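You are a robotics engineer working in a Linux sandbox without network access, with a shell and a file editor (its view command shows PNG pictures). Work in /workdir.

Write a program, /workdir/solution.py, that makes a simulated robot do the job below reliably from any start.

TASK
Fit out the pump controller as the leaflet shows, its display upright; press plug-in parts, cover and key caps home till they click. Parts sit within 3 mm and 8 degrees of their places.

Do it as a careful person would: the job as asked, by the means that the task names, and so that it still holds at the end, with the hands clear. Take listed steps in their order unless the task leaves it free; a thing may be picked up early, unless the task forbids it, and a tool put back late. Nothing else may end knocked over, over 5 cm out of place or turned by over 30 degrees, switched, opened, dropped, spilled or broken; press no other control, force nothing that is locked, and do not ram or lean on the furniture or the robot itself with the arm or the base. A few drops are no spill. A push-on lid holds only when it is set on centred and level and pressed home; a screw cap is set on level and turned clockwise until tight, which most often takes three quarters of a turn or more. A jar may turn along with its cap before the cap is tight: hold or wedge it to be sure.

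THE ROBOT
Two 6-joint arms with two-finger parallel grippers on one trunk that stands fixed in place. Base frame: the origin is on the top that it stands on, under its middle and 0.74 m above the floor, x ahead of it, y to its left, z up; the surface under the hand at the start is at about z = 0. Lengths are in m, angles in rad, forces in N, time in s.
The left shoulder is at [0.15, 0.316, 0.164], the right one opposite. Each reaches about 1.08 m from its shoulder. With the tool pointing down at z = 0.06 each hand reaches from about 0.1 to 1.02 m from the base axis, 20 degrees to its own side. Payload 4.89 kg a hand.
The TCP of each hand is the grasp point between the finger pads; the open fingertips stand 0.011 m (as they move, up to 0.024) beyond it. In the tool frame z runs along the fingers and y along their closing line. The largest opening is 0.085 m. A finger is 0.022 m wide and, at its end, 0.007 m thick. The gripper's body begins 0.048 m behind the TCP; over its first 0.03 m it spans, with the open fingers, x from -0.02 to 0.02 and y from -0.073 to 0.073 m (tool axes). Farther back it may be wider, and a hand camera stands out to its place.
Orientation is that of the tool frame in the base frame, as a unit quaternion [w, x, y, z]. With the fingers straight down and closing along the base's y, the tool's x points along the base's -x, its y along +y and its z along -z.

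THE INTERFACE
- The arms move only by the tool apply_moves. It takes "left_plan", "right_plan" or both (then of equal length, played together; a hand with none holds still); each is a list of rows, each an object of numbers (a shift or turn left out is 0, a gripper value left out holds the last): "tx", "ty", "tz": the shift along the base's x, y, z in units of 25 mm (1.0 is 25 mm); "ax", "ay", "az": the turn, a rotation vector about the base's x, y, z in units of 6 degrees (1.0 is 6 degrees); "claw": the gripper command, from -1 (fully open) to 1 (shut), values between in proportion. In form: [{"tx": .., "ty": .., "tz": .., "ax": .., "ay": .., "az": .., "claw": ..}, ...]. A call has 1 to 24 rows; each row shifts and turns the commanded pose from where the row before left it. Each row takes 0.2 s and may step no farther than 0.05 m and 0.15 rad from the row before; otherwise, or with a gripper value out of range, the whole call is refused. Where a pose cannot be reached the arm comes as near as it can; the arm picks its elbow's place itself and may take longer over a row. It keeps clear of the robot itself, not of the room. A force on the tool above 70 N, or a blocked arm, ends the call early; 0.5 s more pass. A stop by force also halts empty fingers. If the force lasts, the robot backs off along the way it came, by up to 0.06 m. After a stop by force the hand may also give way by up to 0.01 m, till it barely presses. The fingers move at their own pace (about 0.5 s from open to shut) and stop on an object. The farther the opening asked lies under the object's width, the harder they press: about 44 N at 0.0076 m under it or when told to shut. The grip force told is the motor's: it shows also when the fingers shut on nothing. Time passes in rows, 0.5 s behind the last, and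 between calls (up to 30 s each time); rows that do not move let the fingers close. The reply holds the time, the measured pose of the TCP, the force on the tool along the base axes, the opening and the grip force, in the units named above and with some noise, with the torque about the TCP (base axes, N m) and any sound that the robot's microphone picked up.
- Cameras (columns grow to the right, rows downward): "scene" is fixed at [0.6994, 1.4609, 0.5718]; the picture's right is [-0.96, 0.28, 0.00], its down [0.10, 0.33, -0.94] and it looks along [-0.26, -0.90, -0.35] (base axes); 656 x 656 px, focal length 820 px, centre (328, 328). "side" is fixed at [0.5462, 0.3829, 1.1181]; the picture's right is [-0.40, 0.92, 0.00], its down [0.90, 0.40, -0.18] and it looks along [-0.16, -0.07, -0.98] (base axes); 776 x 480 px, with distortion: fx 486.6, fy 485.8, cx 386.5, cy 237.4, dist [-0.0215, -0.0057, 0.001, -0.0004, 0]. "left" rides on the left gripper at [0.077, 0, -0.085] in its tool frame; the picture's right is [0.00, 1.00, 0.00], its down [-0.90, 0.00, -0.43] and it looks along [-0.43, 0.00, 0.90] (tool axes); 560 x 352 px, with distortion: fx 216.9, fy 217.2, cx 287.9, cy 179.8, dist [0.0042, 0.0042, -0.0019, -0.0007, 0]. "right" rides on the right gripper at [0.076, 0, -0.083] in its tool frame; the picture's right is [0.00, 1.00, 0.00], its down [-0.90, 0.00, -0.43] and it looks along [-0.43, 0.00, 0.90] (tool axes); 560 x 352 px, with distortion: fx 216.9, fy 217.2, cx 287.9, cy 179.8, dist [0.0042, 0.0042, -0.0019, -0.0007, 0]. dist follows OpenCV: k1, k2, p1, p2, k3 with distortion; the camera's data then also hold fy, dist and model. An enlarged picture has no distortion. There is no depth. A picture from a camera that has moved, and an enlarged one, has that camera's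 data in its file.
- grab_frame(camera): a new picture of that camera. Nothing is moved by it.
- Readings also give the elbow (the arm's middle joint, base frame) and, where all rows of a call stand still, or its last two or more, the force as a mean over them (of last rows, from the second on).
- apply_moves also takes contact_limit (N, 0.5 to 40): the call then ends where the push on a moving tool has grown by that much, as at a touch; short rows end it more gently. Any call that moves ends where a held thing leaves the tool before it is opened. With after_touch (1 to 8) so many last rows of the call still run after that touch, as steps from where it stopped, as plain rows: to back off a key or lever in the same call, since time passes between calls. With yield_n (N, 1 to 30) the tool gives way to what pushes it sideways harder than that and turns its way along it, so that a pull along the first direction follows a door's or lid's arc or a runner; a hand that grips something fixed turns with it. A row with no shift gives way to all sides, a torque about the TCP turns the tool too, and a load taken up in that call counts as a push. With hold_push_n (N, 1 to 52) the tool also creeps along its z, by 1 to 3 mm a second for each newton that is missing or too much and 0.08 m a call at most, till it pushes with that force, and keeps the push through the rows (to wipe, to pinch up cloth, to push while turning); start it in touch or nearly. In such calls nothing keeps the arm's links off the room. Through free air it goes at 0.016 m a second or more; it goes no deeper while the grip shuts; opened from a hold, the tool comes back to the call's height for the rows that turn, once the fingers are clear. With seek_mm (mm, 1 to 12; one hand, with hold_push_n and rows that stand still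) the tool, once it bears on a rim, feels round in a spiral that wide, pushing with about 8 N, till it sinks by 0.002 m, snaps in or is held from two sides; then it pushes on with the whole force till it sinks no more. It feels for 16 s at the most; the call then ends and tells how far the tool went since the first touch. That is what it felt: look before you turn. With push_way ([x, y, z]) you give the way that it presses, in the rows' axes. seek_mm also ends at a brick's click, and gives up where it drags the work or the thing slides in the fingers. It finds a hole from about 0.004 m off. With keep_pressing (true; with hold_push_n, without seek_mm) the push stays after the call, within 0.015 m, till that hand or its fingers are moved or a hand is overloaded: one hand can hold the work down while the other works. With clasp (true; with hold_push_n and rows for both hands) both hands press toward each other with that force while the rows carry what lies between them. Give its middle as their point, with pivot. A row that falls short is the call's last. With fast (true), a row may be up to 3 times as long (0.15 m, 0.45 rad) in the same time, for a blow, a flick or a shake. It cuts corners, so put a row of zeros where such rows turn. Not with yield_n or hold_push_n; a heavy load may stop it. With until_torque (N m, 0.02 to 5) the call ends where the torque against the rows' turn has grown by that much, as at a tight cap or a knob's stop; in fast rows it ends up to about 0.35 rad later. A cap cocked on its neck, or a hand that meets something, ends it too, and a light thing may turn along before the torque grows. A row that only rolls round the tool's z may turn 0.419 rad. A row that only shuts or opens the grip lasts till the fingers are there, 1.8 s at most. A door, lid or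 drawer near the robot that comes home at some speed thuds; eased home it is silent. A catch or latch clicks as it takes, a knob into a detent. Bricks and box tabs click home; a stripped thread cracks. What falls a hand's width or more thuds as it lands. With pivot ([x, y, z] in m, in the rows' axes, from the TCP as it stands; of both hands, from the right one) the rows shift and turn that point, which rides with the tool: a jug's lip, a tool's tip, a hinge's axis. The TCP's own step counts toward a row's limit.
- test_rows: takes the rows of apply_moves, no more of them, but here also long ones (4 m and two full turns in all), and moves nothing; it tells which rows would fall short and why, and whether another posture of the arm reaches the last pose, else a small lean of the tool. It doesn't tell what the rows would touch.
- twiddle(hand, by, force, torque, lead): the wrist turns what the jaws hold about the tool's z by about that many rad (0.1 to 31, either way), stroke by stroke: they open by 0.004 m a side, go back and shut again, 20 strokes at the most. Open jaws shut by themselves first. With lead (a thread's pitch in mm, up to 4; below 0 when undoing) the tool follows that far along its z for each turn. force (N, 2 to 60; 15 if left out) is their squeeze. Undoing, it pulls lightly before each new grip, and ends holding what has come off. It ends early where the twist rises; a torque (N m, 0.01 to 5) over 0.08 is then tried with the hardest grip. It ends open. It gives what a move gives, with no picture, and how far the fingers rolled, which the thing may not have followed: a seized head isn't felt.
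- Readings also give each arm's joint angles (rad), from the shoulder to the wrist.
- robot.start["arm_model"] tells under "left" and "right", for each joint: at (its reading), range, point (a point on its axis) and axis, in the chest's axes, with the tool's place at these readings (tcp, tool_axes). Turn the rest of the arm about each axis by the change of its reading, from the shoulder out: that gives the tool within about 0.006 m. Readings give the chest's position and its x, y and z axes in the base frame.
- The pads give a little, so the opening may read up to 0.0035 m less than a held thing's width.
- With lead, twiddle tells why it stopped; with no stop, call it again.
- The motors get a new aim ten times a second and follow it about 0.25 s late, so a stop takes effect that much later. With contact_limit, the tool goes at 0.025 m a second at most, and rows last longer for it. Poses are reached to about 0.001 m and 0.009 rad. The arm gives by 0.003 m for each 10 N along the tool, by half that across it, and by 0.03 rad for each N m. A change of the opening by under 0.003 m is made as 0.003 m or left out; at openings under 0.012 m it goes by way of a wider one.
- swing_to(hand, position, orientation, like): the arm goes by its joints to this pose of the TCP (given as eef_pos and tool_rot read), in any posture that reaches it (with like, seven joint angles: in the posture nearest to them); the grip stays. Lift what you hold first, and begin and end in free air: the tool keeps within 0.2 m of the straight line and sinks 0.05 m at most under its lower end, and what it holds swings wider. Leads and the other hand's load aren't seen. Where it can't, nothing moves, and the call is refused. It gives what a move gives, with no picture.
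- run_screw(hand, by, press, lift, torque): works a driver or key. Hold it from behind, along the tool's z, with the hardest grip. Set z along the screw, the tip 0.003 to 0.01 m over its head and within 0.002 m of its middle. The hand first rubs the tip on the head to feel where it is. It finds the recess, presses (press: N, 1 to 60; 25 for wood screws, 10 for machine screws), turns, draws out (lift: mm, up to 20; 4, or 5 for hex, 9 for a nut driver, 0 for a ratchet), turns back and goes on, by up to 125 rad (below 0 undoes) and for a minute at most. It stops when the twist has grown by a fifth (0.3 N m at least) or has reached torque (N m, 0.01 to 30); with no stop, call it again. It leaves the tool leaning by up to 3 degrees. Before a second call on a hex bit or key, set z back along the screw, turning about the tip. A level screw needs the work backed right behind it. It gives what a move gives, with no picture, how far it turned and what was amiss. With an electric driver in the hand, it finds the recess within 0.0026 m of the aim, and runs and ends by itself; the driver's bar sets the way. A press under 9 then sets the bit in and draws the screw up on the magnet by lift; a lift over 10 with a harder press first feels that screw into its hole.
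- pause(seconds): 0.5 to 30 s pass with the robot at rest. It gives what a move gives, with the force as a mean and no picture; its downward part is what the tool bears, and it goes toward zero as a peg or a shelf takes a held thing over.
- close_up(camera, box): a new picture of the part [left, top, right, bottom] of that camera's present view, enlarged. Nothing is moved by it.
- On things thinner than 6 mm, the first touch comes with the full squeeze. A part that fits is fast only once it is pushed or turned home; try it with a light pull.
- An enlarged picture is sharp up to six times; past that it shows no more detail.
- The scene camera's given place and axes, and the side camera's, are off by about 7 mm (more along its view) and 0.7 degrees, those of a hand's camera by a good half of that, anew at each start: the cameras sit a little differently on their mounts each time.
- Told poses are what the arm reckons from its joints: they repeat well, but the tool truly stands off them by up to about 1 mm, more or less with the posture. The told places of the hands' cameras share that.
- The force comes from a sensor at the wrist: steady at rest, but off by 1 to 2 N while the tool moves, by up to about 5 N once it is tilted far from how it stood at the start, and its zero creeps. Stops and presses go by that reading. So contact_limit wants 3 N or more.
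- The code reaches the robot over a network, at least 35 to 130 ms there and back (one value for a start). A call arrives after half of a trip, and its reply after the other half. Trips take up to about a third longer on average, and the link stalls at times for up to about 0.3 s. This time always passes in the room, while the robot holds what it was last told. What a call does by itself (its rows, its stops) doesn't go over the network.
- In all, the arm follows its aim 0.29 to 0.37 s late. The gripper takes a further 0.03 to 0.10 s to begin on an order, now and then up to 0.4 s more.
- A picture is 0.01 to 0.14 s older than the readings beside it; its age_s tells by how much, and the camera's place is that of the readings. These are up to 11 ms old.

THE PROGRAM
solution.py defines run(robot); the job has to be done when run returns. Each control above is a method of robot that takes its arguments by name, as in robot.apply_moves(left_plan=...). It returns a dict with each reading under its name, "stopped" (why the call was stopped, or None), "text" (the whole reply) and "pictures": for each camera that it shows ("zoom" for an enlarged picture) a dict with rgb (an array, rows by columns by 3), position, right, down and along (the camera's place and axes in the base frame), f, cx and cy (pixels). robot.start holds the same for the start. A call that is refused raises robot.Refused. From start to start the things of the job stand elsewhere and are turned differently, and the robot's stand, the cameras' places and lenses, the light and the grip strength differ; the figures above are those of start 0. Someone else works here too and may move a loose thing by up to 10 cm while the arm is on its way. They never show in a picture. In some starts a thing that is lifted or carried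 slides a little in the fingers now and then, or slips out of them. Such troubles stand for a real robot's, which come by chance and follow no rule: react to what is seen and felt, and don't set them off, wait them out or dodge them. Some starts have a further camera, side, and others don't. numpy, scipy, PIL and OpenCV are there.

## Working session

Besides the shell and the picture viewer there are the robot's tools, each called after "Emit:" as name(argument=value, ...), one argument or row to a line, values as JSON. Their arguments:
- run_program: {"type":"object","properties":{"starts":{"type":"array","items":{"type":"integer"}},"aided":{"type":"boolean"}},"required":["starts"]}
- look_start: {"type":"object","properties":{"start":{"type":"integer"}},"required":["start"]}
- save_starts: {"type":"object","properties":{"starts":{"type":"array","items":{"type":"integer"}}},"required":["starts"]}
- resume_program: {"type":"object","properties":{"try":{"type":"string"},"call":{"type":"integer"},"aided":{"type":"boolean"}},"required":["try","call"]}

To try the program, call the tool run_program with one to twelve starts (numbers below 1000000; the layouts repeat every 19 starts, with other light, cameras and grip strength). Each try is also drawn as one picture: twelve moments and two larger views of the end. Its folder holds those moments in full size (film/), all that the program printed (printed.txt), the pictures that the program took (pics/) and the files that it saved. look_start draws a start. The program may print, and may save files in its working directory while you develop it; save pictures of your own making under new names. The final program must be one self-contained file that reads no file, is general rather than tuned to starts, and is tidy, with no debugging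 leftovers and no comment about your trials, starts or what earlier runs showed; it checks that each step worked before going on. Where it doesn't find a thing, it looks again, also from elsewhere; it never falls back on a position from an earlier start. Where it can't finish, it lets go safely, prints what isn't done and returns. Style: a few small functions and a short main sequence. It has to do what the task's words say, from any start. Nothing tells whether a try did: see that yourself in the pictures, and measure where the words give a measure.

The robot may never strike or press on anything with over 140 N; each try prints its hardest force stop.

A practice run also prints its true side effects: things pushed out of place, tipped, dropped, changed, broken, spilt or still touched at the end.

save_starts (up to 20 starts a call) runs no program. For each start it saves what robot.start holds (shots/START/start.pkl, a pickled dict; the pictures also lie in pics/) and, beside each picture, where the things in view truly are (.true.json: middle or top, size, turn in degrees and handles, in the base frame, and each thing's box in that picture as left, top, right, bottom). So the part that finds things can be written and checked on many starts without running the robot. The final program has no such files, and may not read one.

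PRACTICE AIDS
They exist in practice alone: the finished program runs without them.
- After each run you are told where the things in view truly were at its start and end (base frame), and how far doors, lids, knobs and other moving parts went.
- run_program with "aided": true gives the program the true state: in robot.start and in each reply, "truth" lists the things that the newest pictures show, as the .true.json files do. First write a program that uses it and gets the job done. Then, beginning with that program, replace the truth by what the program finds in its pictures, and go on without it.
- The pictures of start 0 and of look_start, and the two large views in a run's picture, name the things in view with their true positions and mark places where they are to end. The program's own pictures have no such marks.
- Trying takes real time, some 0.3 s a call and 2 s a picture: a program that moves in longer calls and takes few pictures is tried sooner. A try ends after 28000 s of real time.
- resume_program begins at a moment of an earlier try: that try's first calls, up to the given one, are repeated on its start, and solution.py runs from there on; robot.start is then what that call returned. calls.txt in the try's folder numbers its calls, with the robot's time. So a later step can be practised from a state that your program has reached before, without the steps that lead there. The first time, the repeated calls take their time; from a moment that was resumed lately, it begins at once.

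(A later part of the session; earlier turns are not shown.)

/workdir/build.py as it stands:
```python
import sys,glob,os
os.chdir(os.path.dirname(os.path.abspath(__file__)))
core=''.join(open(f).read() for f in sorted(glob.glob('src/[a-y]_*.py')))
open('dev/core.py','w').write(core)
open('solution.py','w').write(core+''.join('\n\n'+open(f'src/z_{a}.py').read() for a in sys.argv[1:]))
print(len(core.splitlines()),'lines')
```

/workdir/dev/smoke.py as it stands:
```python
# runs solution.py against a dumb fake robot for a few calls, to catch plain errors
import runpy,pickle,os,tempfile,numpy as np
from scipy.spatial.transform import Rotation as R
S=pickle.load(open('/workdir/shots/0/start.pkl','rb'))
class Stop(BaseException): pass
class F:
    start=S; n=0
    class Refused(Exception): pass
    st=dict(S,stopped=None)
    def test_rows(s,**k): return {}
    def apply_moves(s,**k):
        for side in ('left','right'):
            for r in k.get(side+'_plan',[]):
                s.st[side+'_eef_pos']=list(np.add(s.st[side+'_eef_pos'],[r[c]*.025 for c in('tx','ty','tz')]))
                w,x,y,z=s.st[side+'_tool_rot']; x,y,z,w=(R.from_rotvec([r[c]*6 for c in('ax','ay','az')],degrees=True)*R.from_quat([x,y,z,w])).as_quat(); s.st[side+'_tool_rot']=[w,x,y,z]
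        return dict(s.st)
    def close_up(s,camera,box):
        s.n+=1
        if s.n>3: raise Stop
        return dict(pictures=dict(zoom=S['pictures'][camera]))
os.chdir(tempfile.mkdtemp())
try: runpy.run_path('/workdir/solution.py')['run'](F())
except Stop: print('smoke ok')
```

```bash
cd /workdir && cat src/c_vision.py src/d_arm.py
```

```text
# ---------------------------------------------------------------- seeing

# Slacks: how far a guessed pose may be off, along x, y, z and about them.
LOOSE = np.array([8, 8, 4, 6, 6, 8])
LEVEL = np.array([8, 8, 8, 0.7, 0.7, 8])
RESTING = np.array([8, 8, 0.3, 0.3, 0.3, 8])
MEASURED = np.array([2.7, 2.7, 0.3, 0.3, 0.3, 4])
STEADY = np.array([1, 1, 0.3, 0.1, 0.1, 0.5])
IN_SOCKET = np.array([0.15, 0.15, 3, 0.5, 0.5, 0.5])
HELD = np.array([0.5, 3, 0.3, 8, 1, 1])  # in the camera's axes

MARKED = 0.2  # least log contrast of a sign
score_of = itemgetter(1)


class Sight:
    """What a hand camera takes in from its told pose; blinds are the (shape, pose) pairs that may hide something."""

    def __init__(self, camera, told, lens, blinds):
        self.camera, self.told, self.blinds = camera, told, blinds
        self.focal, self.principal = lens["f"], np.array([lens["cx"], lens["cy"]]) - 0.5
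        self.size = np.array(lens["rgb"].shape[1::-1])

    @property
    def pose(self):
        return self.told @ self.camera.mount

    @property
    def eye(self):
        return self.pose[:3, 3]

    def pixels(self, points):
        local = place(inv(self.pose), points)
        return local[..., :2] * self.focal / np.maximum(local[..., 2:], 1) + self.principal

    def pixel_size(self, point):
        return max(place(inv(self.pose), point)[2], 1) / self.focal

    def at_height(self, points, height):
        """Where the lines of sight through the points have that height."""
        return points + (self.eye - points) * (height - points[:, 2:]) / (self.eye[2] - points[:, 2:])

    def shows(self, points, but=None):
        pixels = self.pixels(points)
        seen = ((pixels > 6) & (pixels < self.size - 7)).all(1)
        for shape, pose in self.blinds:
            if shape is not but:
                seen[seen] = ~shape.hides(place(inv(pose), points[seen]), place(inv(pose), self.eye), 0.3)
        return seen

    def edges(self, shape, pose):
        """Points and directions of the shape's edges that face the camera."""
        edges = shape.edges_from(place(inv(pose), self.eye))
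        return place(pose, edges[:, :3]), edges[:, 3:] @ pose[:3, :3].T

    def share_in_view(self, shape, pose):
        """How much of the shape's near side is in the picture and hidden by nothing."""
        points = self.edges(shape, pose)[0]
        return self.shows(points, shape).sum() / max(len(points), 1)

    def box(self, point, span):
        """The part of the view that has the point in its middle and is about span high there."""
        half = np.round(self.size / 2 * np.clip(span / self.pixel_size(point) / self.size[1], 1 / 6, 1))
        middle = np.clip(np.round(self.pixels(point)), half, self.size - half)
        return [int(value) for value in (*(middle - half), *(middle + half))]


class View(Sight):
    """One picture of a hand camera."""

    def __init__(self, sight, picture):
        super().__init__(sight.camera, sight.told, picture, sight.blinds)
        self.rgb = cv2.GaussianBlur(picture["rgb"].astype(np.float32), (0, 0), 0.8)
        self.grain = np.median(norm(self.rgb[2:] - self.rgb[:-2], axis=2)) / 2

    def sample(self, image, points):
        """The image's values where the points lie in the picture, 0 outside it."""
        pixels = np.clip(self.pixels(points), -9, 9999).astype(np.float32)
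        return cv2.remap(image, pixels.reshape(len(points), -1, 2), None, cv2.INTER_LINEAR).reshape(
            points.shape[:-1] + image.shape[2:])

    def edge_field(self, blur):
        """For each pixel the direction of the edge there, as a doubled angle, weak edges fading out."""
        smooth = cv2.GaussianBlur(self.rgb, (0, 0), max(blur / 3, 0.5))
        gradient = np.gradient(smooth, axis=0) - 1j * np.gradient(smooth, axis=1)
        doubled = (gradient ** 2).sum(2)
        doubled /= np.abs(doubled) + (self.grain + 12 / max(blur, 2)) ** 2
        return cv2.GaussianBlur(np.dstack([doubled.real, doubled.imag]).astype(np.float32), (0, 0), blur / 2)

    def colour_map(self, colours):
        """1 where the picture has one of the named colours, judged against the mat's."""
        logs = np.log(self.rgb + 20) - np.log(self.camera.mat + 20)
        tint, shade = logs[..., [0, 2]] - logs[..., [1]] + TINTS["mat"], logs.mean(2)
        nearest = np.argmin([norm(tint - known, axis=2) for known in TINTS.values()], axis=0)
        maps = {colour: nearest == k for k, colour in enumerate(TINTS)}
        maps["black"] = maps["grey"] & (shade < -0.45) | maps["mat"] & (shade < -0.75)
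        maps["grey"] &= shade > -0.6
        maps["mat"] &= shade > -0.75
        return np.any([maps[colour] for colour in colours], axis=0).astype(np.float32)

    def mat_colour(self):
        """The commonest light blue of the picture."""
        rgb = self.rgb.reshape(-1, 3)
        rgb = rgb[(rgb[:, 1] > 70) & (rgb[:, 2] > 1.03 * rgb[:, 0]) & (rgb[:, 2] < 250)]
        tint = np.log((rgb[:, [0, 2]] + 20) / (rgb[:, [1]] + 20))
        usual = norm(tint - np.median(tint, axis=0), axis=1)
        return np.median(rgb[usual <= np.median(usual)], axis=0)


def match_edges(view, shape, pose, reach):
    """Edge points of the model, the way across each, and how far that way the picture has its edge (or NaN)."""
    points, along = view.edges(shape, pose)
    seen = view.shows(points, but=shape)
    points, along = points[seen], along[seen]
    across = unit(np.cross(points - view.eye, along))
    if not len(points):
        return points, across, np.empty(0)
    step = 0.7 * view.pixel_size(points.mean(0))
    count = max(round(reach / step), 4) + 2
    offsets = np.arange(-count, count + 1) * step
    comb = points[:, None] + offsets[:, None] * across[:, None]
    profile = np.mean([view.sample(view.rgb, comb + k * step * along[:, None]) for k in (-3, 0, 3)], axis=0)
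    slope = norm(profile[:, 2:] - profile[:, :-2], axis=2) / 1.4
    before, here, after, offsets = slope[:, :-2], slope[:, 1:-1], slope[:, 2:], offsets[2:-2]
    is_edge = (here >= before) & (here > after) & (here > 1.5 * view.grain + 0.8)
    merit = is_edge * np.sqrt(here) * np.exp(-(offsets / offsets[-1]) ** 2)
    exact = offsets + step * (before - after) / np.minimum(2 * (before - 2 * here + after), -1e-6)
    return points, across, np.where(is_edge.any(1), exact[np.arange(len(points)), merit.argmax(1)], np.nan)


def fit(views, shape, guess, slack, reach, axes=np.eye(3)):
    """The pose near the guess at which the shape's edges lie best on those of the views."""
    axes = block_diag(axes, axes)
    pose, moved, prior = guess, np.zeros(6), axes / slack ** 2 @ axes.T
    for reach in np.geomspace(reach, max(reach / 6, 0.8), 4):
        pivot, table = place(pose, shape.middle), []
        for view in views:
            points, across, offset = match_edges(view, shape, pose, reach)
            weight = 2 / (0.2 + view.pixel_size(pivot)) ** 2 / (1 + len(points)) ** 0.4 + np.zeros(len(points))
            table.append(np.column_stack([across, np.radians(np.cross(points - pivot, across)), offset, weight]))
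        table, step = np.vstack(table), np.zeros(6)
        rows, offsets, weights = np.split(table[np.isfinite(table[:, 6])], [6, 7], axis=1)
        for spread in np.geomspace(reach / 2, reach / 5, 4):
            weighted = (rows * weights / (1 + ((offsets - rows @ step[:, None]) / spread) ** 2)).T
            step = np.linalg.solve(weighted @ rows + prior, weighted @ offsets[:, 0] - prior @ moved)
        pose, moved = frame(pivot + step[:3]) @ turn(step[3:]) @ frame(-pivot) @ pose, moved + step
    return pose


def agreement(view, shape, pose, least=0.3):
    """The share of the model's visible edges that the picture has; less if under the least share is visible."""
    tolerance = 0.4 + 0.8 * view.pixel_size(place(pose, shape.middle))
    offset = match_edges(view, shape, pose, 2 * tolerance)[2]
    return (np.abs(offset) < tolerance).sum() / max(len(offset), least * len(shape.edges))


def search(view, thing, rest, spot, reach):
    """Rough poses round the spot, the best two among its headings."""
    shape, step = thing.shape, max(reach / 11, 1)
    grid = np.array(list(product(np.arange(-11, 12) * step, repeat=2)))
    grid = grid[norm(grid, axis=1) <= reach] @ [X, Y]
    field = view.edge_field(1.2 * step / view.pixel_size(spot))
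    results, stride = [], len(shape.edges) // 200 + 1
    for heading in thing.headings:
        pose = shift(*spot[:2]) @ turn(Z, heading) @ rest
        points, along = (part[::stride] for part in view.edges(shape, pose))
        doubled = np.exp(2j * np.angle((view.pixels(points + along) - view.pixels(points)) @ [1, 1j]))
        scores = (view.sample(field, grid[:, None] + points) @ [1, 1j] / doubled).real.sum(1)
        scores /= max(len(points), 0.4 * len(shape.edges) / stride)
        results.append((scores.max(), frame(grid[scores.argmax()]) @ pose))
    scores = np.array([score for score, _ in results])
    peaks = scores * (scores >= np.roll(scores, 1)) * (scores >= np.roll(scores, -1))
    return [results[k][1] for k in np.argsort(-peaks)[:2]]


def facing(sight, thing, pose):
    """How squarely the camera faces the thing's sign, as a cosine."""
    return unit(sight.eye - place(pose, thing.sign.dark[0])) @ pose[:3, :3] @ thing.sign.normal


def oriented(views, thing, pose):
    """The pose or its half-turned twin, if the pictures show that the twin has the sign in the right place."""
    if not thing.sign:
        return pose
    twin, evidence = pose @ thing.sign.half_turn, 0
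    for view, (guess, side) in product(views, [(pose, 1), (twin, -1)]):
        points = place(guess, thing.sign.light), place(guess, thing.sign.dark)
        if view.shows(points[1], thing.shape).all():
            light, dark = (np.median(view.sample(view.rgb, each).sum(1)) + 15 for each in points)
            evidence += side * max(facing(view, thing, guess) - 0.3, 0) * (np.log(light / dark) - MARKED)
    return pose if evidence >= 0 else twin


def colour_share(view, thing, pose):
    """How much of the thing's visible surface has its colours; in the shade, grey looks like the mat."""
    shape = thing.shape
    skin = shape.skin(shape.size.max() / 7)
    skin = skin[~shape.hides(skin, place(inv(pose), view.eye))]
    points = place(pose, shape.middle + 0.85 * (skin - shape.middle))
    return view.sample(view.colour_map(thing.colours + ["mat"] * ("grey" in thing.colours)), points).mean()


def isolation(view, shape, pose):
    """How much of the picture just round the shape is bare mat, known things left aside."""
    points, along = view.edges(shape, pose)
    across = 2.5 * unit(np.cross(points - view.eye, along))
    beside = np.vstack([points + across, points - across])
    beyond = beside + 150 * unit(beside - view.eye)
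    is_free = view.shows(beyond, shape) & ~shape.hides(place(inv(pose), beyond), place(inv(pose), view.eye), 1.5)
    return (view.sample(view.colour_map(["mat"]), beside) @ is_free + 3) / (is_free.sum() + 3)


def likeness(view, thing, pose):
    """From 0 to 1, how well the picture shows the thing at that pose."""
    score = agreement(view, thing.shape, pose)
    if isinstance(thing, Part) and score > 0.5:
        score *= min(view.share_in_view(thing.shape, pose) + 0.35, 1)
        score *= min(isolation(view, thing.shape, pose) + 0.2, 1)
        score *= min(colour_share(view, thing, pose) + 0.45, 1)
    return score


def recognise(view, thing, spot, reach, rests, slack):
    """The thing's likeliest pose near the spot, and how alike it is to the picture."""
    poses = [oriented([view], thing, fit([view], thing.shape, guess, slack, max(reach / 6, 2.5)))
             for rest in rests for guess in search(view, thing, rest, spot, reach)]
    return max(((pose, likeness(view, thing, pose)) for pose in poses), key=score_of)


def likely_spots(view, thing):
    """Where the picture has a patch of the thing's colours and size, the likeliest first."""
    span = np.arange(-480, 481, 3.0)
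    grid = np.dstack(np.meshgrid(view.eye[0] + span, view.eye[1] + span, 10.0)).reshape(len(span), -1, 3)
    inner, outer = np.sort(thing.shape.size)[1] / 9, np.sort(thing.shape.size)[1] / 3 + 2
    own, mat = (view.sample(view.colour_map(colours), grid) for colours in (thing.colours, ["mat"]))
    patch = cv2.GaussianBlur(own, (0, 0), inner) - cv2.GaussianBlur(own, (0, 0), outer)
    patch *= 0.3 + cv2.GaussianBlur(mat, (0, 0), outer)
    is_peak = (patch > 0.04) & (patch == cv2.dilate(patch, np.ones((int(3 * inner) + 5,) * 2)))
    spots = grid[is_peak][np.argsort(-patch[is_peak])]
    return view.at_height(spots, np.mean([place(rest, thing.shape.middle)[2] for rest in thing.rests[:2]]))


# ---------------------------------------------------------------- the arms

DOWN = turn(Y, 180)
CAMERA_BODY = np.array([80, 0, -97])  # in the tool's frame
MIDDLE = np.array([400, 0, 0])  # of the bench, between the arms
ALOFT = 110  # with the TCP this high, hand and load pass over all loose things
EMPTY = 7  # fingers that are nearer together hold nothing


class Mishap(Exception):
    """A step did not go as planned; another try may."""


def fingertip(opening):
    """How far the fingertips stand beyond the TCP."""
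    return np.sqrt(57.5 ** 2 - (opening / 2 - 5.7) ** 2) - 33


def gripper(opening):
    """Its shape in the tool's frame: body, linkage and fingers."""
    tip = fingertip(opening)
    solids = [rod(0, 0, 80, -200, -72), block(-45, 0, 22, 34, -112, -72)]
    for width, share, back, front in [(126, 0.26, 104, 70), (96, 0.64, 70, 58), (74, 0.88, 58, 46)]:
        solids.append(block(0, 0, 39, width + share * opening, tip - back, tip - front))
    for side, (width, thickness, back, front) in product((-1, 1), [(22, 7, 38, 0), (16, 12, 38, 7), (30, 26, 46, 36)]):
        solids.append(block(0, side * (opening + thickness) / 2, width, thickness, tip - back, tip - front))
    return Shape(solids)


@cache
def gripper_skin(opening):
    """Points on the gripper; they lie closest along the edges of the fingers."""
    tip = fingertip(opening)
    fingers = [rims(block(0, side * (opening + 7) / 2, 22, 7, tip - 30, tip), 2.5)[:, :3] for side in (-1, 1)]
    return np.vstack([gripper(opening).skin(15), *fingers])


class Camera:
    """A hand camera: its told place on the tool, the correction to that, and the mat's colour in its pictures."""

    def __init__(self, picture, tool):
        axes = Rotation.from_matrix(np.column_stack([picture["right"], picture["down"], picture["along"]]))
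        self.on_tool = inv(tool) @ frame(1000 * np.asarray(picture["position"]), axes.as_matrix())
        self.lens, self.mount, self.mat = picture, np.eye(4), None


class Arm:
    """One arm: its readings, where its links lie for a pose of the tool, and its moves."""

    UPPER, FORE, SHOULDER, OFFSET, KNUCKLE, WRIST = 425, 392, 138, 134, 100, 242
    RADII = np.array([75, 64] + [62] * 5 + [58] + [46] * 6 + [46] * 4 + [22])
    NEAR_BASE = 7  # so many of these balls make up the base and the upper arm

    def __init__(self, robot, side):
        self.robot, self.side, self.sense = robot, side, 1 if side == "left" else -1
        self.base = 1000 * np.add(robot.start["arm_model"][side]["point"][0], robot.start["chest position"])
        self.read(robot.start)
        self.camera = Camera(robot.start["pictures"][side], self.pose)
        self.aim = self.pose  # the commanded pose
        self.part, self.held = None, None  # the part in the fingers, and its pose in the tool's frame

    def read(self, reply):
        w, x, y, z = reply[f"{self.side}_tool_rot"]
        self.pose = frame(1000 * np.array(reply[f"{self.side}_eef_pos"]), Rotation.from_quat([x, y, z, w]).as_matrix())
        self.opening = 1000 * reply[f"{self.side}_width"]
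        self.heard_click = any(sound in str(reply.get("heard")) for sound in ("snap", "click"))

    def bearing(self, point):
        return np.degrees(np.arctan2(point[1] - self.base[1], point[0] - self.base[0]))

    def stance(self, bearing, radius, height):
        """The tool pointing down at that place round the arm's base, its camera toward the base."""
        return shift(*self.base[:2], height) @ turn(Z, bearing) @ shift(x=radius) @ DOWN

    def plane(self, positions, pointing):
        """For tool positions and directions: the wrist's middle, the normal of the arm's plane, the wrist's axis."""
        wrist = positions - self.WRIST * pointing
        out = wrist - self.base
        heading = np.arctan2(out[:, 1], out[:, 0]) + self.sense * np.arcsin(
            self.OFFSET / np.maximum(norm(out[:, :2], axis=1), self.OFFSET))
        normal = Y * np.cos(heading)[:, None] - X * np.sin(heading)[:, None]
        return wrist, normal, unit(np.cross(pointing, normal))

    def rolls(self, tools):
        """The last joint's angle."""
        axis = self.plane(tools[:, :3, 3], tools[:, :3, 2])[2]
        return np.degrees(np.arctan2((axis * tools[:, :3, 1]).sum(1), -(axis * tools[:, :3, 0]).sum(1)))

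    def links(self, tools):
        """Centres of the balls that stand for the links, and whether the joints allow each pose."""
        wrist, normal, axis = self.plane(tools[:, :3, 3], tools[:, :3, 2])
        aside, knuckle = -self.sense * normal, wrist - self.KNUCKLE * axis
        end = knuckle - self.OFFSET * aside - self.base
        span = norm(end, axis=1, keepdims=True)
        along = (self.UPPER ** 2 - self.FORE ** 2 + span ** 2) / (2 * span)
        rise = np.sqrt(np.maximum(self.UPPER ** 2 - along ** 2, 0))
        elbow, base = self.base + (along * end + rise * np.cross(end, normal)) / span, self.base + 0 * end
        balls = [base * (1, 1, 0.3), base, *(np.linspace(base, elbow, 5) + self.SHOULDER * aside),
                 *np.linspace(elbow, base + end, 7), *np.linspace(base + end, knuckle, 3)[1:], wrist,
                 wrist + 60 * tools[:, :3, 2], (tools @ [*CAMERA_BODY, 1])[:, :3]]
        allowed = (span[:, 0] > 150) & (span[:, 0] < self.UPPER + self.FORE - 15) & (np.abs(self.rolls(tools)) < 168)
        return np.stack(balls, 1), allowed & (norm((wrist - self.base)[:, :2], axis=1) > self.OFFSET + 30)

    def distance(self, points, tool=None):
        """How far the points are from this arm and its hand."""
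        tool = self.pose if tool is None else tool
        balls = np.vstack([self.links(tool[None])[0][0], place(tool, np.outer([-110, -50, 0], Z))])
        return (cdist(points.reshape(-1, 3), balls) - [*self.RADII, 55, 75, 50]).min(1).reshape(points.shape[:-1])

    def room(self, tools, opening, obstacles, spare=0, load=np.empty((0, 3))):
        """For each pose, the least gap from the arm, its hand and its load to the obstacles, margins taken off."""
        tools, skin = np.array(tools), gripper_skin(round(opening))
        margins = np.maximum(np.clip(0.12 * (fingertip(opening) - skin[:, 2]), 1, 10), spare)
        margins = np.concatenate([margins, np.full(len(load), spare), self.RADII[self.NEAR_BASE:] + 10])
        hand = np.vstack([skin, load]) @ tools[:, :3, :3].transpose(0, 2, 1) + tools[:, None, :3, 3]
        balls, allowed = self.links(tools)
        points = np.concatenate([hand, balls[:, self.NEAR_BASE:]], axis=1)
        gaps = np.min([points[..., 2] + 2] + [obstacle.distance(points) for obstacle in obstacles], axis=0) - margins
        front = np.concatenate([hand[:, ::5], balls[:, -1:]], axis=1)
        own = norm(front[:, :, None] - balls[:, None, :-5], axis=3) - self.RADII[:-5] - 25
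        return np.where(allowed, np.minimum(gaps.min(1), own.min((1, 2))), -np.inf)

    def swing(self, a, b):
        """Poses from a to b that go round the arm's base and roll the wrist within its range."""
        ends = np.array([a, b])
        out = ends[:, :3, 3] - self.base
        ends = np.column_stack([np.arctan2(out[:, 1], out[:, 0]), norm(out[:, :2], axis=1), ends[:, 2, 3],
                                np.radians(self.rolls(ends)), ends[:, :3, 2]])

        def poses(count):
            bearing, radius, height, roll, *pointing = np.linspace(*ends, count + 1).T[..., None]
            positions = self.base * (1, 1, 0) + radius * (X * np.cos(bearing) + Y * np.sin(bearing)) + height * Z
            pointing = unit(np.hstack(pointing))
            back = -self.plane(positions, pointing)[2]
            sideways = back * np.cos(roll) + np.cross(pointing, back) * np.sin(roll)
            return [frame(p, np.column_stack([x, np.cross(z, x), z])) for p, x, z in zip(positions, sideways, pointing)]

        steps = [step_between(*pair) for pair in pairwise(poses(4))]
        return poses(int(4 * max(max(norm(move) / 44, norm(spin) / 7.5) for move, spin in steps)) + 1)[1:]

    def detours(self, start, end):
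        """Ways round an obstacle, as poses to go by: with the arm drawn in, or turned toward the open middle."""
        def drawn_in(point, radius=420):
            return self.stance(self.bearing(point), radius, 0)

        def tucked(tool):
            return frame(drawn_in(tool[:3, 3], 300)[:3, 3], tool[:3, :3])

        def turned(tool):
            angle = np.clip(self.bearing(MIDDLE) - self.bearing(tool[:3, 3]), -30, 30)
            return frame(self.base) @ turn(Z, angle) @ frame(-self.base) @ tool

        return [[], [drawn_in(start[:3, 3])], [drawn_in(end[:3, 3])], [drawn_in(MIDDLE)],
                [turned(start), turned(end)], [turned(start), drawn_in(MIDDLE), turned(end)],
                [tucked(start), drawn_in(MIDDLE, 300)], [drawn_in(MIDDLE, 300), tucked(end)]]

    def crossings(self, start, end, room):
        """Clear ways from start to end: up, across, down; the lowest first."""
        squeezed = min(room([start])[0] - 1, 0)
        for height in (ALOFT, 140, 180, 260, 380, 75, 0):
            ways = [[raised(pose, height) for pose in (start, *by, end)] for by in self.detours(start, end)]
            up, down = line(start, ways[0][0]), line(ways[0][-1], end)
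            for corners in ways if room(up).min() > squeezed and room(down).min() > 0 else ():
                if room(corners, spare=12).min() > 0:
                    across = [pose for pair in pairwise(corners) for pose in self.swing(*pair)]
                    if room(across, spare=12).min() > 0:
                        yield up + across + down

    def routes(self, start, end, room):
        """Clear ways from start to end; the last ones have a slant at both ends, as for tight places."""
        def way_out(tool):
            ways = [line(tool, frame(aside) @ tool, 12) for aside in ring(70 * Z, 130, 12)]
            return max(ways, key=lambda way: (min(room(way).min(), 0), room(way[-1:])[0]))

        if room([end])[0] > 0:
            yield from self.crossings(start, end, room)
            out, back = way_out(start), way_out(end)[::-1]
            if room(out + back).min() > min(room([start])[0], 0):
                yield from (out[3::4] + way + back[::4] + [end] for way in self.crossings(out[-1], back[0], room))

    def rows(self, poses):
        steps = [step_between(*pair) for pair in pairwise([self.aim, *poses])]
        return [dict(zip(("tx", "ty", "tz", "ax", "ay", "az"), np.round([*move / 25, *spin / 6], 5).tolist()))
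                for move, spin in steps]

    def accepts(self, poses):
        """Whether the robot itself finds that it can go through these poses."""
        picked = [poses[k] for k in np.unique(np.linspace(0, len(poses) - 1, 24).round().astype(int))]
        try:
            reply = self.robot.test_rows(**{f"{self.side}_plan": self.rows(picked)})
        except self.robot.Refused:
            return False
        return not reply.get(f"{self.side} hand would fall short")

    def send(self, poses, claw=(), **options):
        """Play one row for each pose; tells why they were stopped, if they were."""
        for first in range(0, len(poses), 24):
            rows = [row | dict(claw) for row in self.rows(poses[first:first + 24])]
            try:
                reply = self.robot.apply_moves(**{f"{self.side}_plan": rows}, **options)
            except self.robot.Refused as refusal:
                raise Mishap(str(refusal)) from refusal
            self.read(reply)
            self.aim = self.pose if reply["stopped"] else poses[first:first + 24][-1]
            if reply["stopped"]:
                return reply["stopped"]

    def follow(self, poses):
        """Go through the poses, and make up for what is missing at the last one."""
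        for _ in range(2):
            poses = [pose for pair in pairwise([self.aim, *poses]) for pose in line(*pair, 49, 8.5)]
            if stop := self.send(poses + poses[-1:]):
                raise Mishap(stop)
            if is_near(self.pose, poses[-1], 3, 1.5):
                return
            self.aim, poses = self.pose, poses[-1:]
        raise Mishap("the arm fell short")

    def feel(self, goal, force, pace=4):
        """Go straight toward the goal until something is touched; tells whether it was."""
        return bool(self.send(line(self.aim, goal, pace), contact_limit=force))

    def press(self, force, **options):
        """Push along the fingers with that force; tells whether something clicked."""
        self.send([self.aim] * 10, hold_push_n=force, **options)
        return self.heard_click

    def grip(self, opening):
        self.send([self.aim], claw={"claw": float(np.clip(1 - opening / 42.5, -1, 1))})
```

```bash
cd /workdir && cat src/e_bench.py; python3 build.py dev slip && python3 dev/smoke.py
```

```text
# ---------------------------------------------------------------- finding things

OPEN = 85
SURE = 0.75  # likeness at which a thing counts as seen


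class Bench:
    """What the robot knows of its workplace. The arm that does the fitting comes first."""

    def __init__(self, robot):
        self.robot, self.arms = robot, [Arm(robot, "left"), Arm(robot, "right")]
        self.housing, self.furnishings, self.parts = housing(), furnishings(), parts_in_order()
        self.things = [self.housing, *self.furnishings, *self.parts]
        self.mast, self.wall = Thing("mast", MAST, pose=np.eye(4)), Thing("wall", BACK_WALL)
        self.snags = []  # where a hand has had trouble since the parts were last looked over

    def known(self, but=None):
        return [thing for thing in (self.mast, self.wall, *self.things) if thing.pose is not None and thing is not but]

    def large(self, but=None):
        return [thing for thing in self.known(but) if thing.shape.size.max() > 100]

    def other(self, arm):
        return self.arms[1 - self.arms.index(arm)]

    def obstacles(self, arm, but=None):
        return self.known(but) + [self.other(arm)]

    def sight(self, arm, tool):
        """What the arm's camera takes in with the tool at that pose."""
        blinds = [(gripper(arm.opening), tool)] + [(ARM_BASE, shift(*each.base[:2])) for each in self.arms]
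        blinds += [(thing.shape, thing.pose) for thing in self.known()]
        return Sight(arm.camera, tool @ arm.camera.on_tool, arm.camera.lens, blinds)

    def landmark(self):
        """What shows where the housing is: itself, or its cover once that is on."""
        return next((part for part in self.parts if part.name == "cover" and part.is_fitted), self.housing)

    def put_housing(self, pose):
        """Give the housing its pose, and with it the wall and the fitted parts."""
        for thing in [self.housing, self.wall] + [part for part in self.parts if part.is_fitted]:
            thing.pose = levelled(pose) @ thing.seat

    def look(self, arm, point=None, span=np.inf):
        """A picture with the point in its middle, about span high there; the whole view if none is given."""
        sight = self.sight(arm, arm.pose)
        box = sight.box(np.zeros(3) if point is None else point, span)
        view = View(sight, self.robot.close_up(camera=arm.side, box=box)["pictures"]["zoom"])
        if arm.camera.mat is None:
            arm.camera.mat = view.mat_colour()
        return view

    def way(self, arm, goal, opening, part=None):
        """A clear way to the goal that the robot accepts, if there is one; part is what the hand carries."""
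        load = place(arm.held, part.shape.skin(part.shape.size.max() / 8)) if part else np.empty((0, 3))
        room = partial(arm.room, opening=opening, obstacles=self.obstacles(arm, part), load=load)
        return next(filter(arm.accepts, islice(arm.routes(arm.pose, goal, room), 4)), None)

    def go(self, arm, goal, part=None):
        """Bring the hand to the goal if there is a clear way, coming down by feel; tells whether there was."""
        way = self.way(arm, goal, arm.opening, part)
        if way:
            descent = max((k + 1 for k, pose in enumerate(way) if pose[2, 3] > ALOFT - 1), default=len(way))
            arm.follow(way[:descent])
            if stop := arm.send(way[descent:], contact_limit=6):
                raise Mishap(stop)
        return bool(way)


def make_way(bench, worker):
    """Fold the other arm up, and turn it as far away from this one as the room allows."""
    arm = bench.other(worker)
    for bearing, height in product(range(105, -61, -15), (560, 400)):
        stance = arm.stance(bearing * arm.sense, 330, height)
        is_roomy = arm.room([stance], OPEN, bench.obstacles(arm), 60)[0] > 0
        if is_roomy and (is_near(arm.pose, stance, 20, 5) or bench.go(arm, stance)):
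            return


def lookouts(arm, point, distance):
    """Four poses over the point, or as near as the arm comes, with the wrist rolled by quarter turns."""
    stance = arm.stance(arm.bearing(point), np.clip(norm((point - arm.base)[:2]), 300, 800), point[2] + distance)
    poses = [stance @ turn(Z, roll - 15 * arm.sense) for roll in (-135, -45, 45, 135)]
    return sorted(poses, key=lambda pose: abs(np.diff(arm.rolls(np.array([arm.pose, pose])))[0]))


def on_top(bench, view, spots):
    """Where the lines of sight to these spots come down on the housing, a holder or the cover."""
    rays = np.linspace(view.eye, spots, 200, axis=1)
    supports = [thing for thing in bench.large() if thing.shape.size.max() < 300]
    is_close = np.min([thing.distance(rays) for thing in supports], axis=0) < 4
    return rays[np.arange(len(rays)), is_close.argmax(1)][is_close.any(1)]


def pockets_for(bench, thing):
    """The floors of those pockets in the holders that the thing's foot goes into."""
    foot = np.sort(2 * thing.shape.halves[0, :2])
    return [place(each.pose, floor) for each in bench.known() for floor, mouth in each.pockets if all(mouth > foot)]


def can_lie(bench, part, pose):
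    """Whether the part could be at that pose: in its seat or a pocket, or else borne by something and not sunk in."""
    foot = place(pose, part.shape.middle) - part.shape.middle
    floors = [(bench.housing.pose @ part.seat)[:3, 3], *pockets_for(bench, part)]
    if abs(pose[2, 2]) > 0.9 and cdist([foot], floors).min() < 14:
        return True
    points = place(pose, part.shape.skin(6))
    firm, any_other = (min(points[:, 2].min(), *(thing.distance(points).min() for thing in things))
                       for things in (bench.large(part), bench.known(part)))
    return firm > -4 and any_other < 4


def best_pose(bench, views, part, guesses):
    """The pose near one of the guesses that suits all the views best, and how well it does."""
    def rated(guess):
        pose = oriented(views, part, fit(views, part.shape, guess, LOOSE, max(part.span / 40, 3)))
        score = np.mean([likeness(view, part, pose) for view in views])
        return pose, score if can_lie(bench, part, pose) else 0.7 * score

    return max(map(rated, guesses), key=score_of)


def best_tilt(bench, views, part, pose):
    """Tilt a fairly good pose this way and that for as long as that makes it better, as for a part that leans."""
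    before, (pose, score) = 0.25, best_pose(bench, views, part, [pose])
    while before + 0.01 < score < 0.9:
        middle, before = frame(place(pose, part.shape.middle)), score
        guesses = [middle @ turn(tilt) @ inv(middle) @ pose for tilt in [0 * Z, *ring(0 * Z, 14, 6)]]
        pose, score = max((pose, score), best_pose(bench, views, part, guesses), key=score_of)
    return pose, score


def identify(bench, arm, things, spot, level, anywhere):
    """Give its pose to the one of these things that is seen at the spot, if any is."""
    view, found = bench.look(arm, spot, max(thing.span for thing in things)), []
    for thing in things:
        rests = [shift(z=level) @ rest for rest in (thing.rests if anywhere else thing.rests[:2])]
        slack = LOOSE if anywhere else LEVEL if thing is bench.housing else RESTING
        found.append((*recognise(view, thing, spot, thing.span / 6, rests, slack), thing))
    pose, score, thing = max(found, key=score_of)
    if anywhere:
        pose, score = best_tilt(bench, [view], thing, pose)
    if score > SURE and (thing not in bench.parts or can_lie(bench, thing, pose)):
        thing.pose = pose


def scan(bench, arm, things, anywhere=False):
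    """Look for the things from where the hand is; anywhere: also in odd poses, in pockets and on other things."""
    wide = bench.look(arm)
    for thing in sorted(things, key=lambda thing: (-thing.shape.size.prod(), "grey" in thing.colours)):
        wide.blinds = bench.sight(arm, arm.pose).blinds
        spots = likely_spots(wide, thing)
        is_bare = wide.shows(wide.at_height(spots, 3))
        places = [(spot, 0) for spot in spots[is_bare][:4]]
        if anywhere:
            floors = [floor for floor in pockets_for(bench, thing) if wide.shows(floor[None] + 20 * Z)]
            places += [(floor + 12 * Z, floor[2]) for floor in floors]
            places += [(spot, spot[2] - 6) for spot in on_top(bench, wide, spots[~is_bare])[:4]]
        for spot, level in places:
            rivals = [other for other in things if other.pose is None and set(other.colours) & set(thing.colours)
                      and 0.5 < other.span / thing.span < 2]
            if thing.pose is None:
                identify(bench, arm, rivals, spot, level, anywhere)


def look_for(bench, arm, things, centre, stops=16, anywhere=False):
    """Scan from over the centre, then from places round it, until none of the things is missing."""
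    centre = centre * (1, 1, 0)
    stands = lookouts(arm, centre, 300)
    stands += [lookouts(arm, point, 300)[k] for k in (0, 2) for point in ring(centre, 230, 6)]
    for stand in stands:
        missing = [thing for thing in things if thing.pose is None]
        if missing and stops and bench.go(arm, stand):
            stops -= 1
            scan(bench, arm, missing, anywhere)
            for thing in missing:
                if anywhere and thing.pose is not None and not locate(bench, arm, thing):
                    thing.pose = None


def find_housing(bench):
    """Look for the housing from high up, with either hand and the cameras turned several ways."""
    for arm in bench.arms:
        arm.grip(0)
        arm.follow([shift(z=400 - arm.pose[2, 3]) @ arm.pose])
        bench.go(arm, arm.stance(arm.bearing(arm.pose[:3, 3]), 360, 400))
    for roll, arm in product((0, 90, -90), bench.arms):
        if bench.go(arm, arm.stance(arm.bearing(arm.pose[:3, 3]), 360, 400) @ turn(Z, roll)):
            scan(bench, arm, [bench.housing])
        if bench.housing.pose is not None:
            return bench.put_housing(bench.housing.pose)
    raise Mishap("the housing is nowhere to be seen")


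def solve_mount(told, seen):
    """The camera's mount with which the housing's poses in the camera, at these told poses of it, agree best."""
    corners = np.array(list(product((-50, 50), (-35, 35), [30])))

    def misfit(guess):
        cameras = told @ frame(guess[:3]) @ turn(guess[3:6])
        points = np.array([place(pose, corners) for pose in cameras @ seen])
        errors = points - place(levelled(told[0] @ seen[0]) @ shift(*guess[6:8]) @ turn(Z, guess[8]), corners)
        sight = unit(points - cameras[:, None, :3, 3])
        errors -= 0.7 * sight * (errors * sight).sum(2, keepdims=True)
        return np.append(errors, guess[:6] * np.repeat([0.08, 0.8], 3))

    best = least_squares(misfit, np.zeros(9), loss="soft_l1", f_scale=0.4).x
    return frame(best[:3]) @ turn(best[3:6])


def calibrate(bench, arm):
    """Correct the hand camera's mount, so that the housing is seen in one place from near and far on all sides."""
    mark, told, seen = bench.housing, [], []
    for distance, aside in ((190, 70), (65, 0)):
        for k, stand in enumerate(lookouts(arm, mark.centre(), distance)):
            if not bench.go(arm, stand @ shift(y=aside * (-1) ** k)):
                continue
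            view = bench.look(arm, mark.centre(), 190)
            pose, score = recognise(view, mark, mark.centre(), 25, mark.rests, LEVEL)
            if score > SURE:
                told.append(view.told)
                seen.append(inv(view.pose) @ fit([view], mark.shape, pose, LEVEL, 1.5))
                arm.camera.mount = solve_mount(np.array(told), np.array(seen))
                bench.put_housing(view.pose @ seen[-1])
    if len(seen) < 3 and arm is bench.arms[0]:
        raise Mishap("the housing is not seen well enough")
    arm.camera.mat = bench.look(arm).mat_colour()


def find_parts(bench, arm):
    """Look afresh for all the parts that are still to be fitted."""
    loose = [part for part in bench.parts if not part.is_fitted]
    for part in loose:
        part.pose = None
    look_for(bench, arm, loose, bench.housing.centre(), stops=10)
    look_for(bench, arm, loose, bench.housing.centre(), stops=4, anywhere=True)
    bench.snags = []


def survey(bench):
    """Find the housing, give the work to the nearer arm, and find all that lies about."""
    find_housing(bench)
    bench.arms.sort(key=lambda arm: norm(arm.base - bench.housing.centre()))
    for arm in reversed(bench.arms):
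        make_way(bench, arm)
        calibrate(bench, arm)
    leaflet_stand = bench.furnishings[0]  # it faces the work
    leaflet_stand.headings = heading_of(bench.housing.pose) + np.arange(-30, 31, 2.5)
    look_for(bench, bench.arms[0], bench.furnishings, bench.housing.centre())
    find_parts(bench, bench.arms[0])


def meeting_point(views, points):
    """Where the views' lines of sight through these points come nearest to each other."""
    sights = [unit(point - view.eye) for view, point in zip(views, points)]
    squeezes = [np.eye(3) - 0.999 * np.outer(sight, sight) for sight in sights]
    return np.linalg.solve(sum(squeezes), sum(squeeze @ point for squeeze, point in zip(squeezes, points)))


def close_views(bench, arm, part):
    """Up to two near pictures of the part's place from different sides, with its sign in view if that can be."""
    views, centre = [], part.centre()
    arm.grip(0)
    rings = [(0, ALOFT), (80, ALOFT), (150, 130), (0, 260), (200, 260)]
    stands = [pose @ shift(x=10) for aside, height in rings
              for point in ring(centre * (1, 1, 0), aside, 8 if aside else 1) for pose in lookouts(arm, point, height)]
    sights = [(stand, bench.sight(arm, stand)) for stand in stands]
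    if part.sign:
        both_ways = part.pose, part.pose @ part.sign.half_turn
        sights.sort(key=lambda pair: all(facing(pair[1], part, pose) < 0.5 for pose in both_ways))
    for stand, sight in sights:
        is_new = all(unit(sight.eye - centre) @ unit(view.eye - centre) < np.cos(np.radians(30)) for view in views)
        if is_new and sight.share_in_view(part.shape, part.pose) > 0.6 and bench.go(arm, stand):
            views.append(bench.look(arm, centre, part.span))
        if len(views) == 2:
            break
    return views


def sightings(views, part, rest):
    """Rough poses like that rest, one from each view, moved to where their lines of sight meet."""
    poses = [recognise(view, part, part.centre(), part.span / 6, [rest], LOOSE)[0] for view in views]
    middles = [place(pose, part.shape.middle) for pose in poses]
    return [frame(meeting_point(views, middles) - middle) @ pose for middle, pose in zip(middles, poses)]


def locate(bench, arm, part):
    """Measure the part's pose from close by, and that of a holder beside it; False if the part is not there."""
    views = close_views(bench, arm, part)
    if len(views) < 2:
        return True
    guesses = [part.pose, *sightings(views, part, shift(*-part.centre()[:2]) @ part.pose)]
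    pose, score = best_pose(bench, views, part, guesses)
    if score < 0.9:
        others = [guess for rest in part.rests for guess in sightings(views, part, rest)]
        pose, score = best_pose(bench, views, part, [pose, pose @ turn(Z, 90), *others])
    if score < SURE:
        pose, score = best_tilt(bench, views, part, pose)
    if score < SURE:
        return False
    rest, middle = part.nearest_rest(pose), frame(part.shape.middle)
    flat = levelled(pose @ inv(rest)) @ rest
    degrees = 9 if part.is_round else 5  # a round part may seem rolled about its axis
    part.pose = flat if is_near(flat @ middle, pose @ middle, 2.5, degrees) else pose
    for thing in bench.known():
        if thing.pockets and thing.distance(part.centre()[None]) < 30:
            thing.pose = fit(views, thing.shape, thing.pose, STEADY, 3)
    return True
1587 lines
end 0.0 14 2
smoke ok
```

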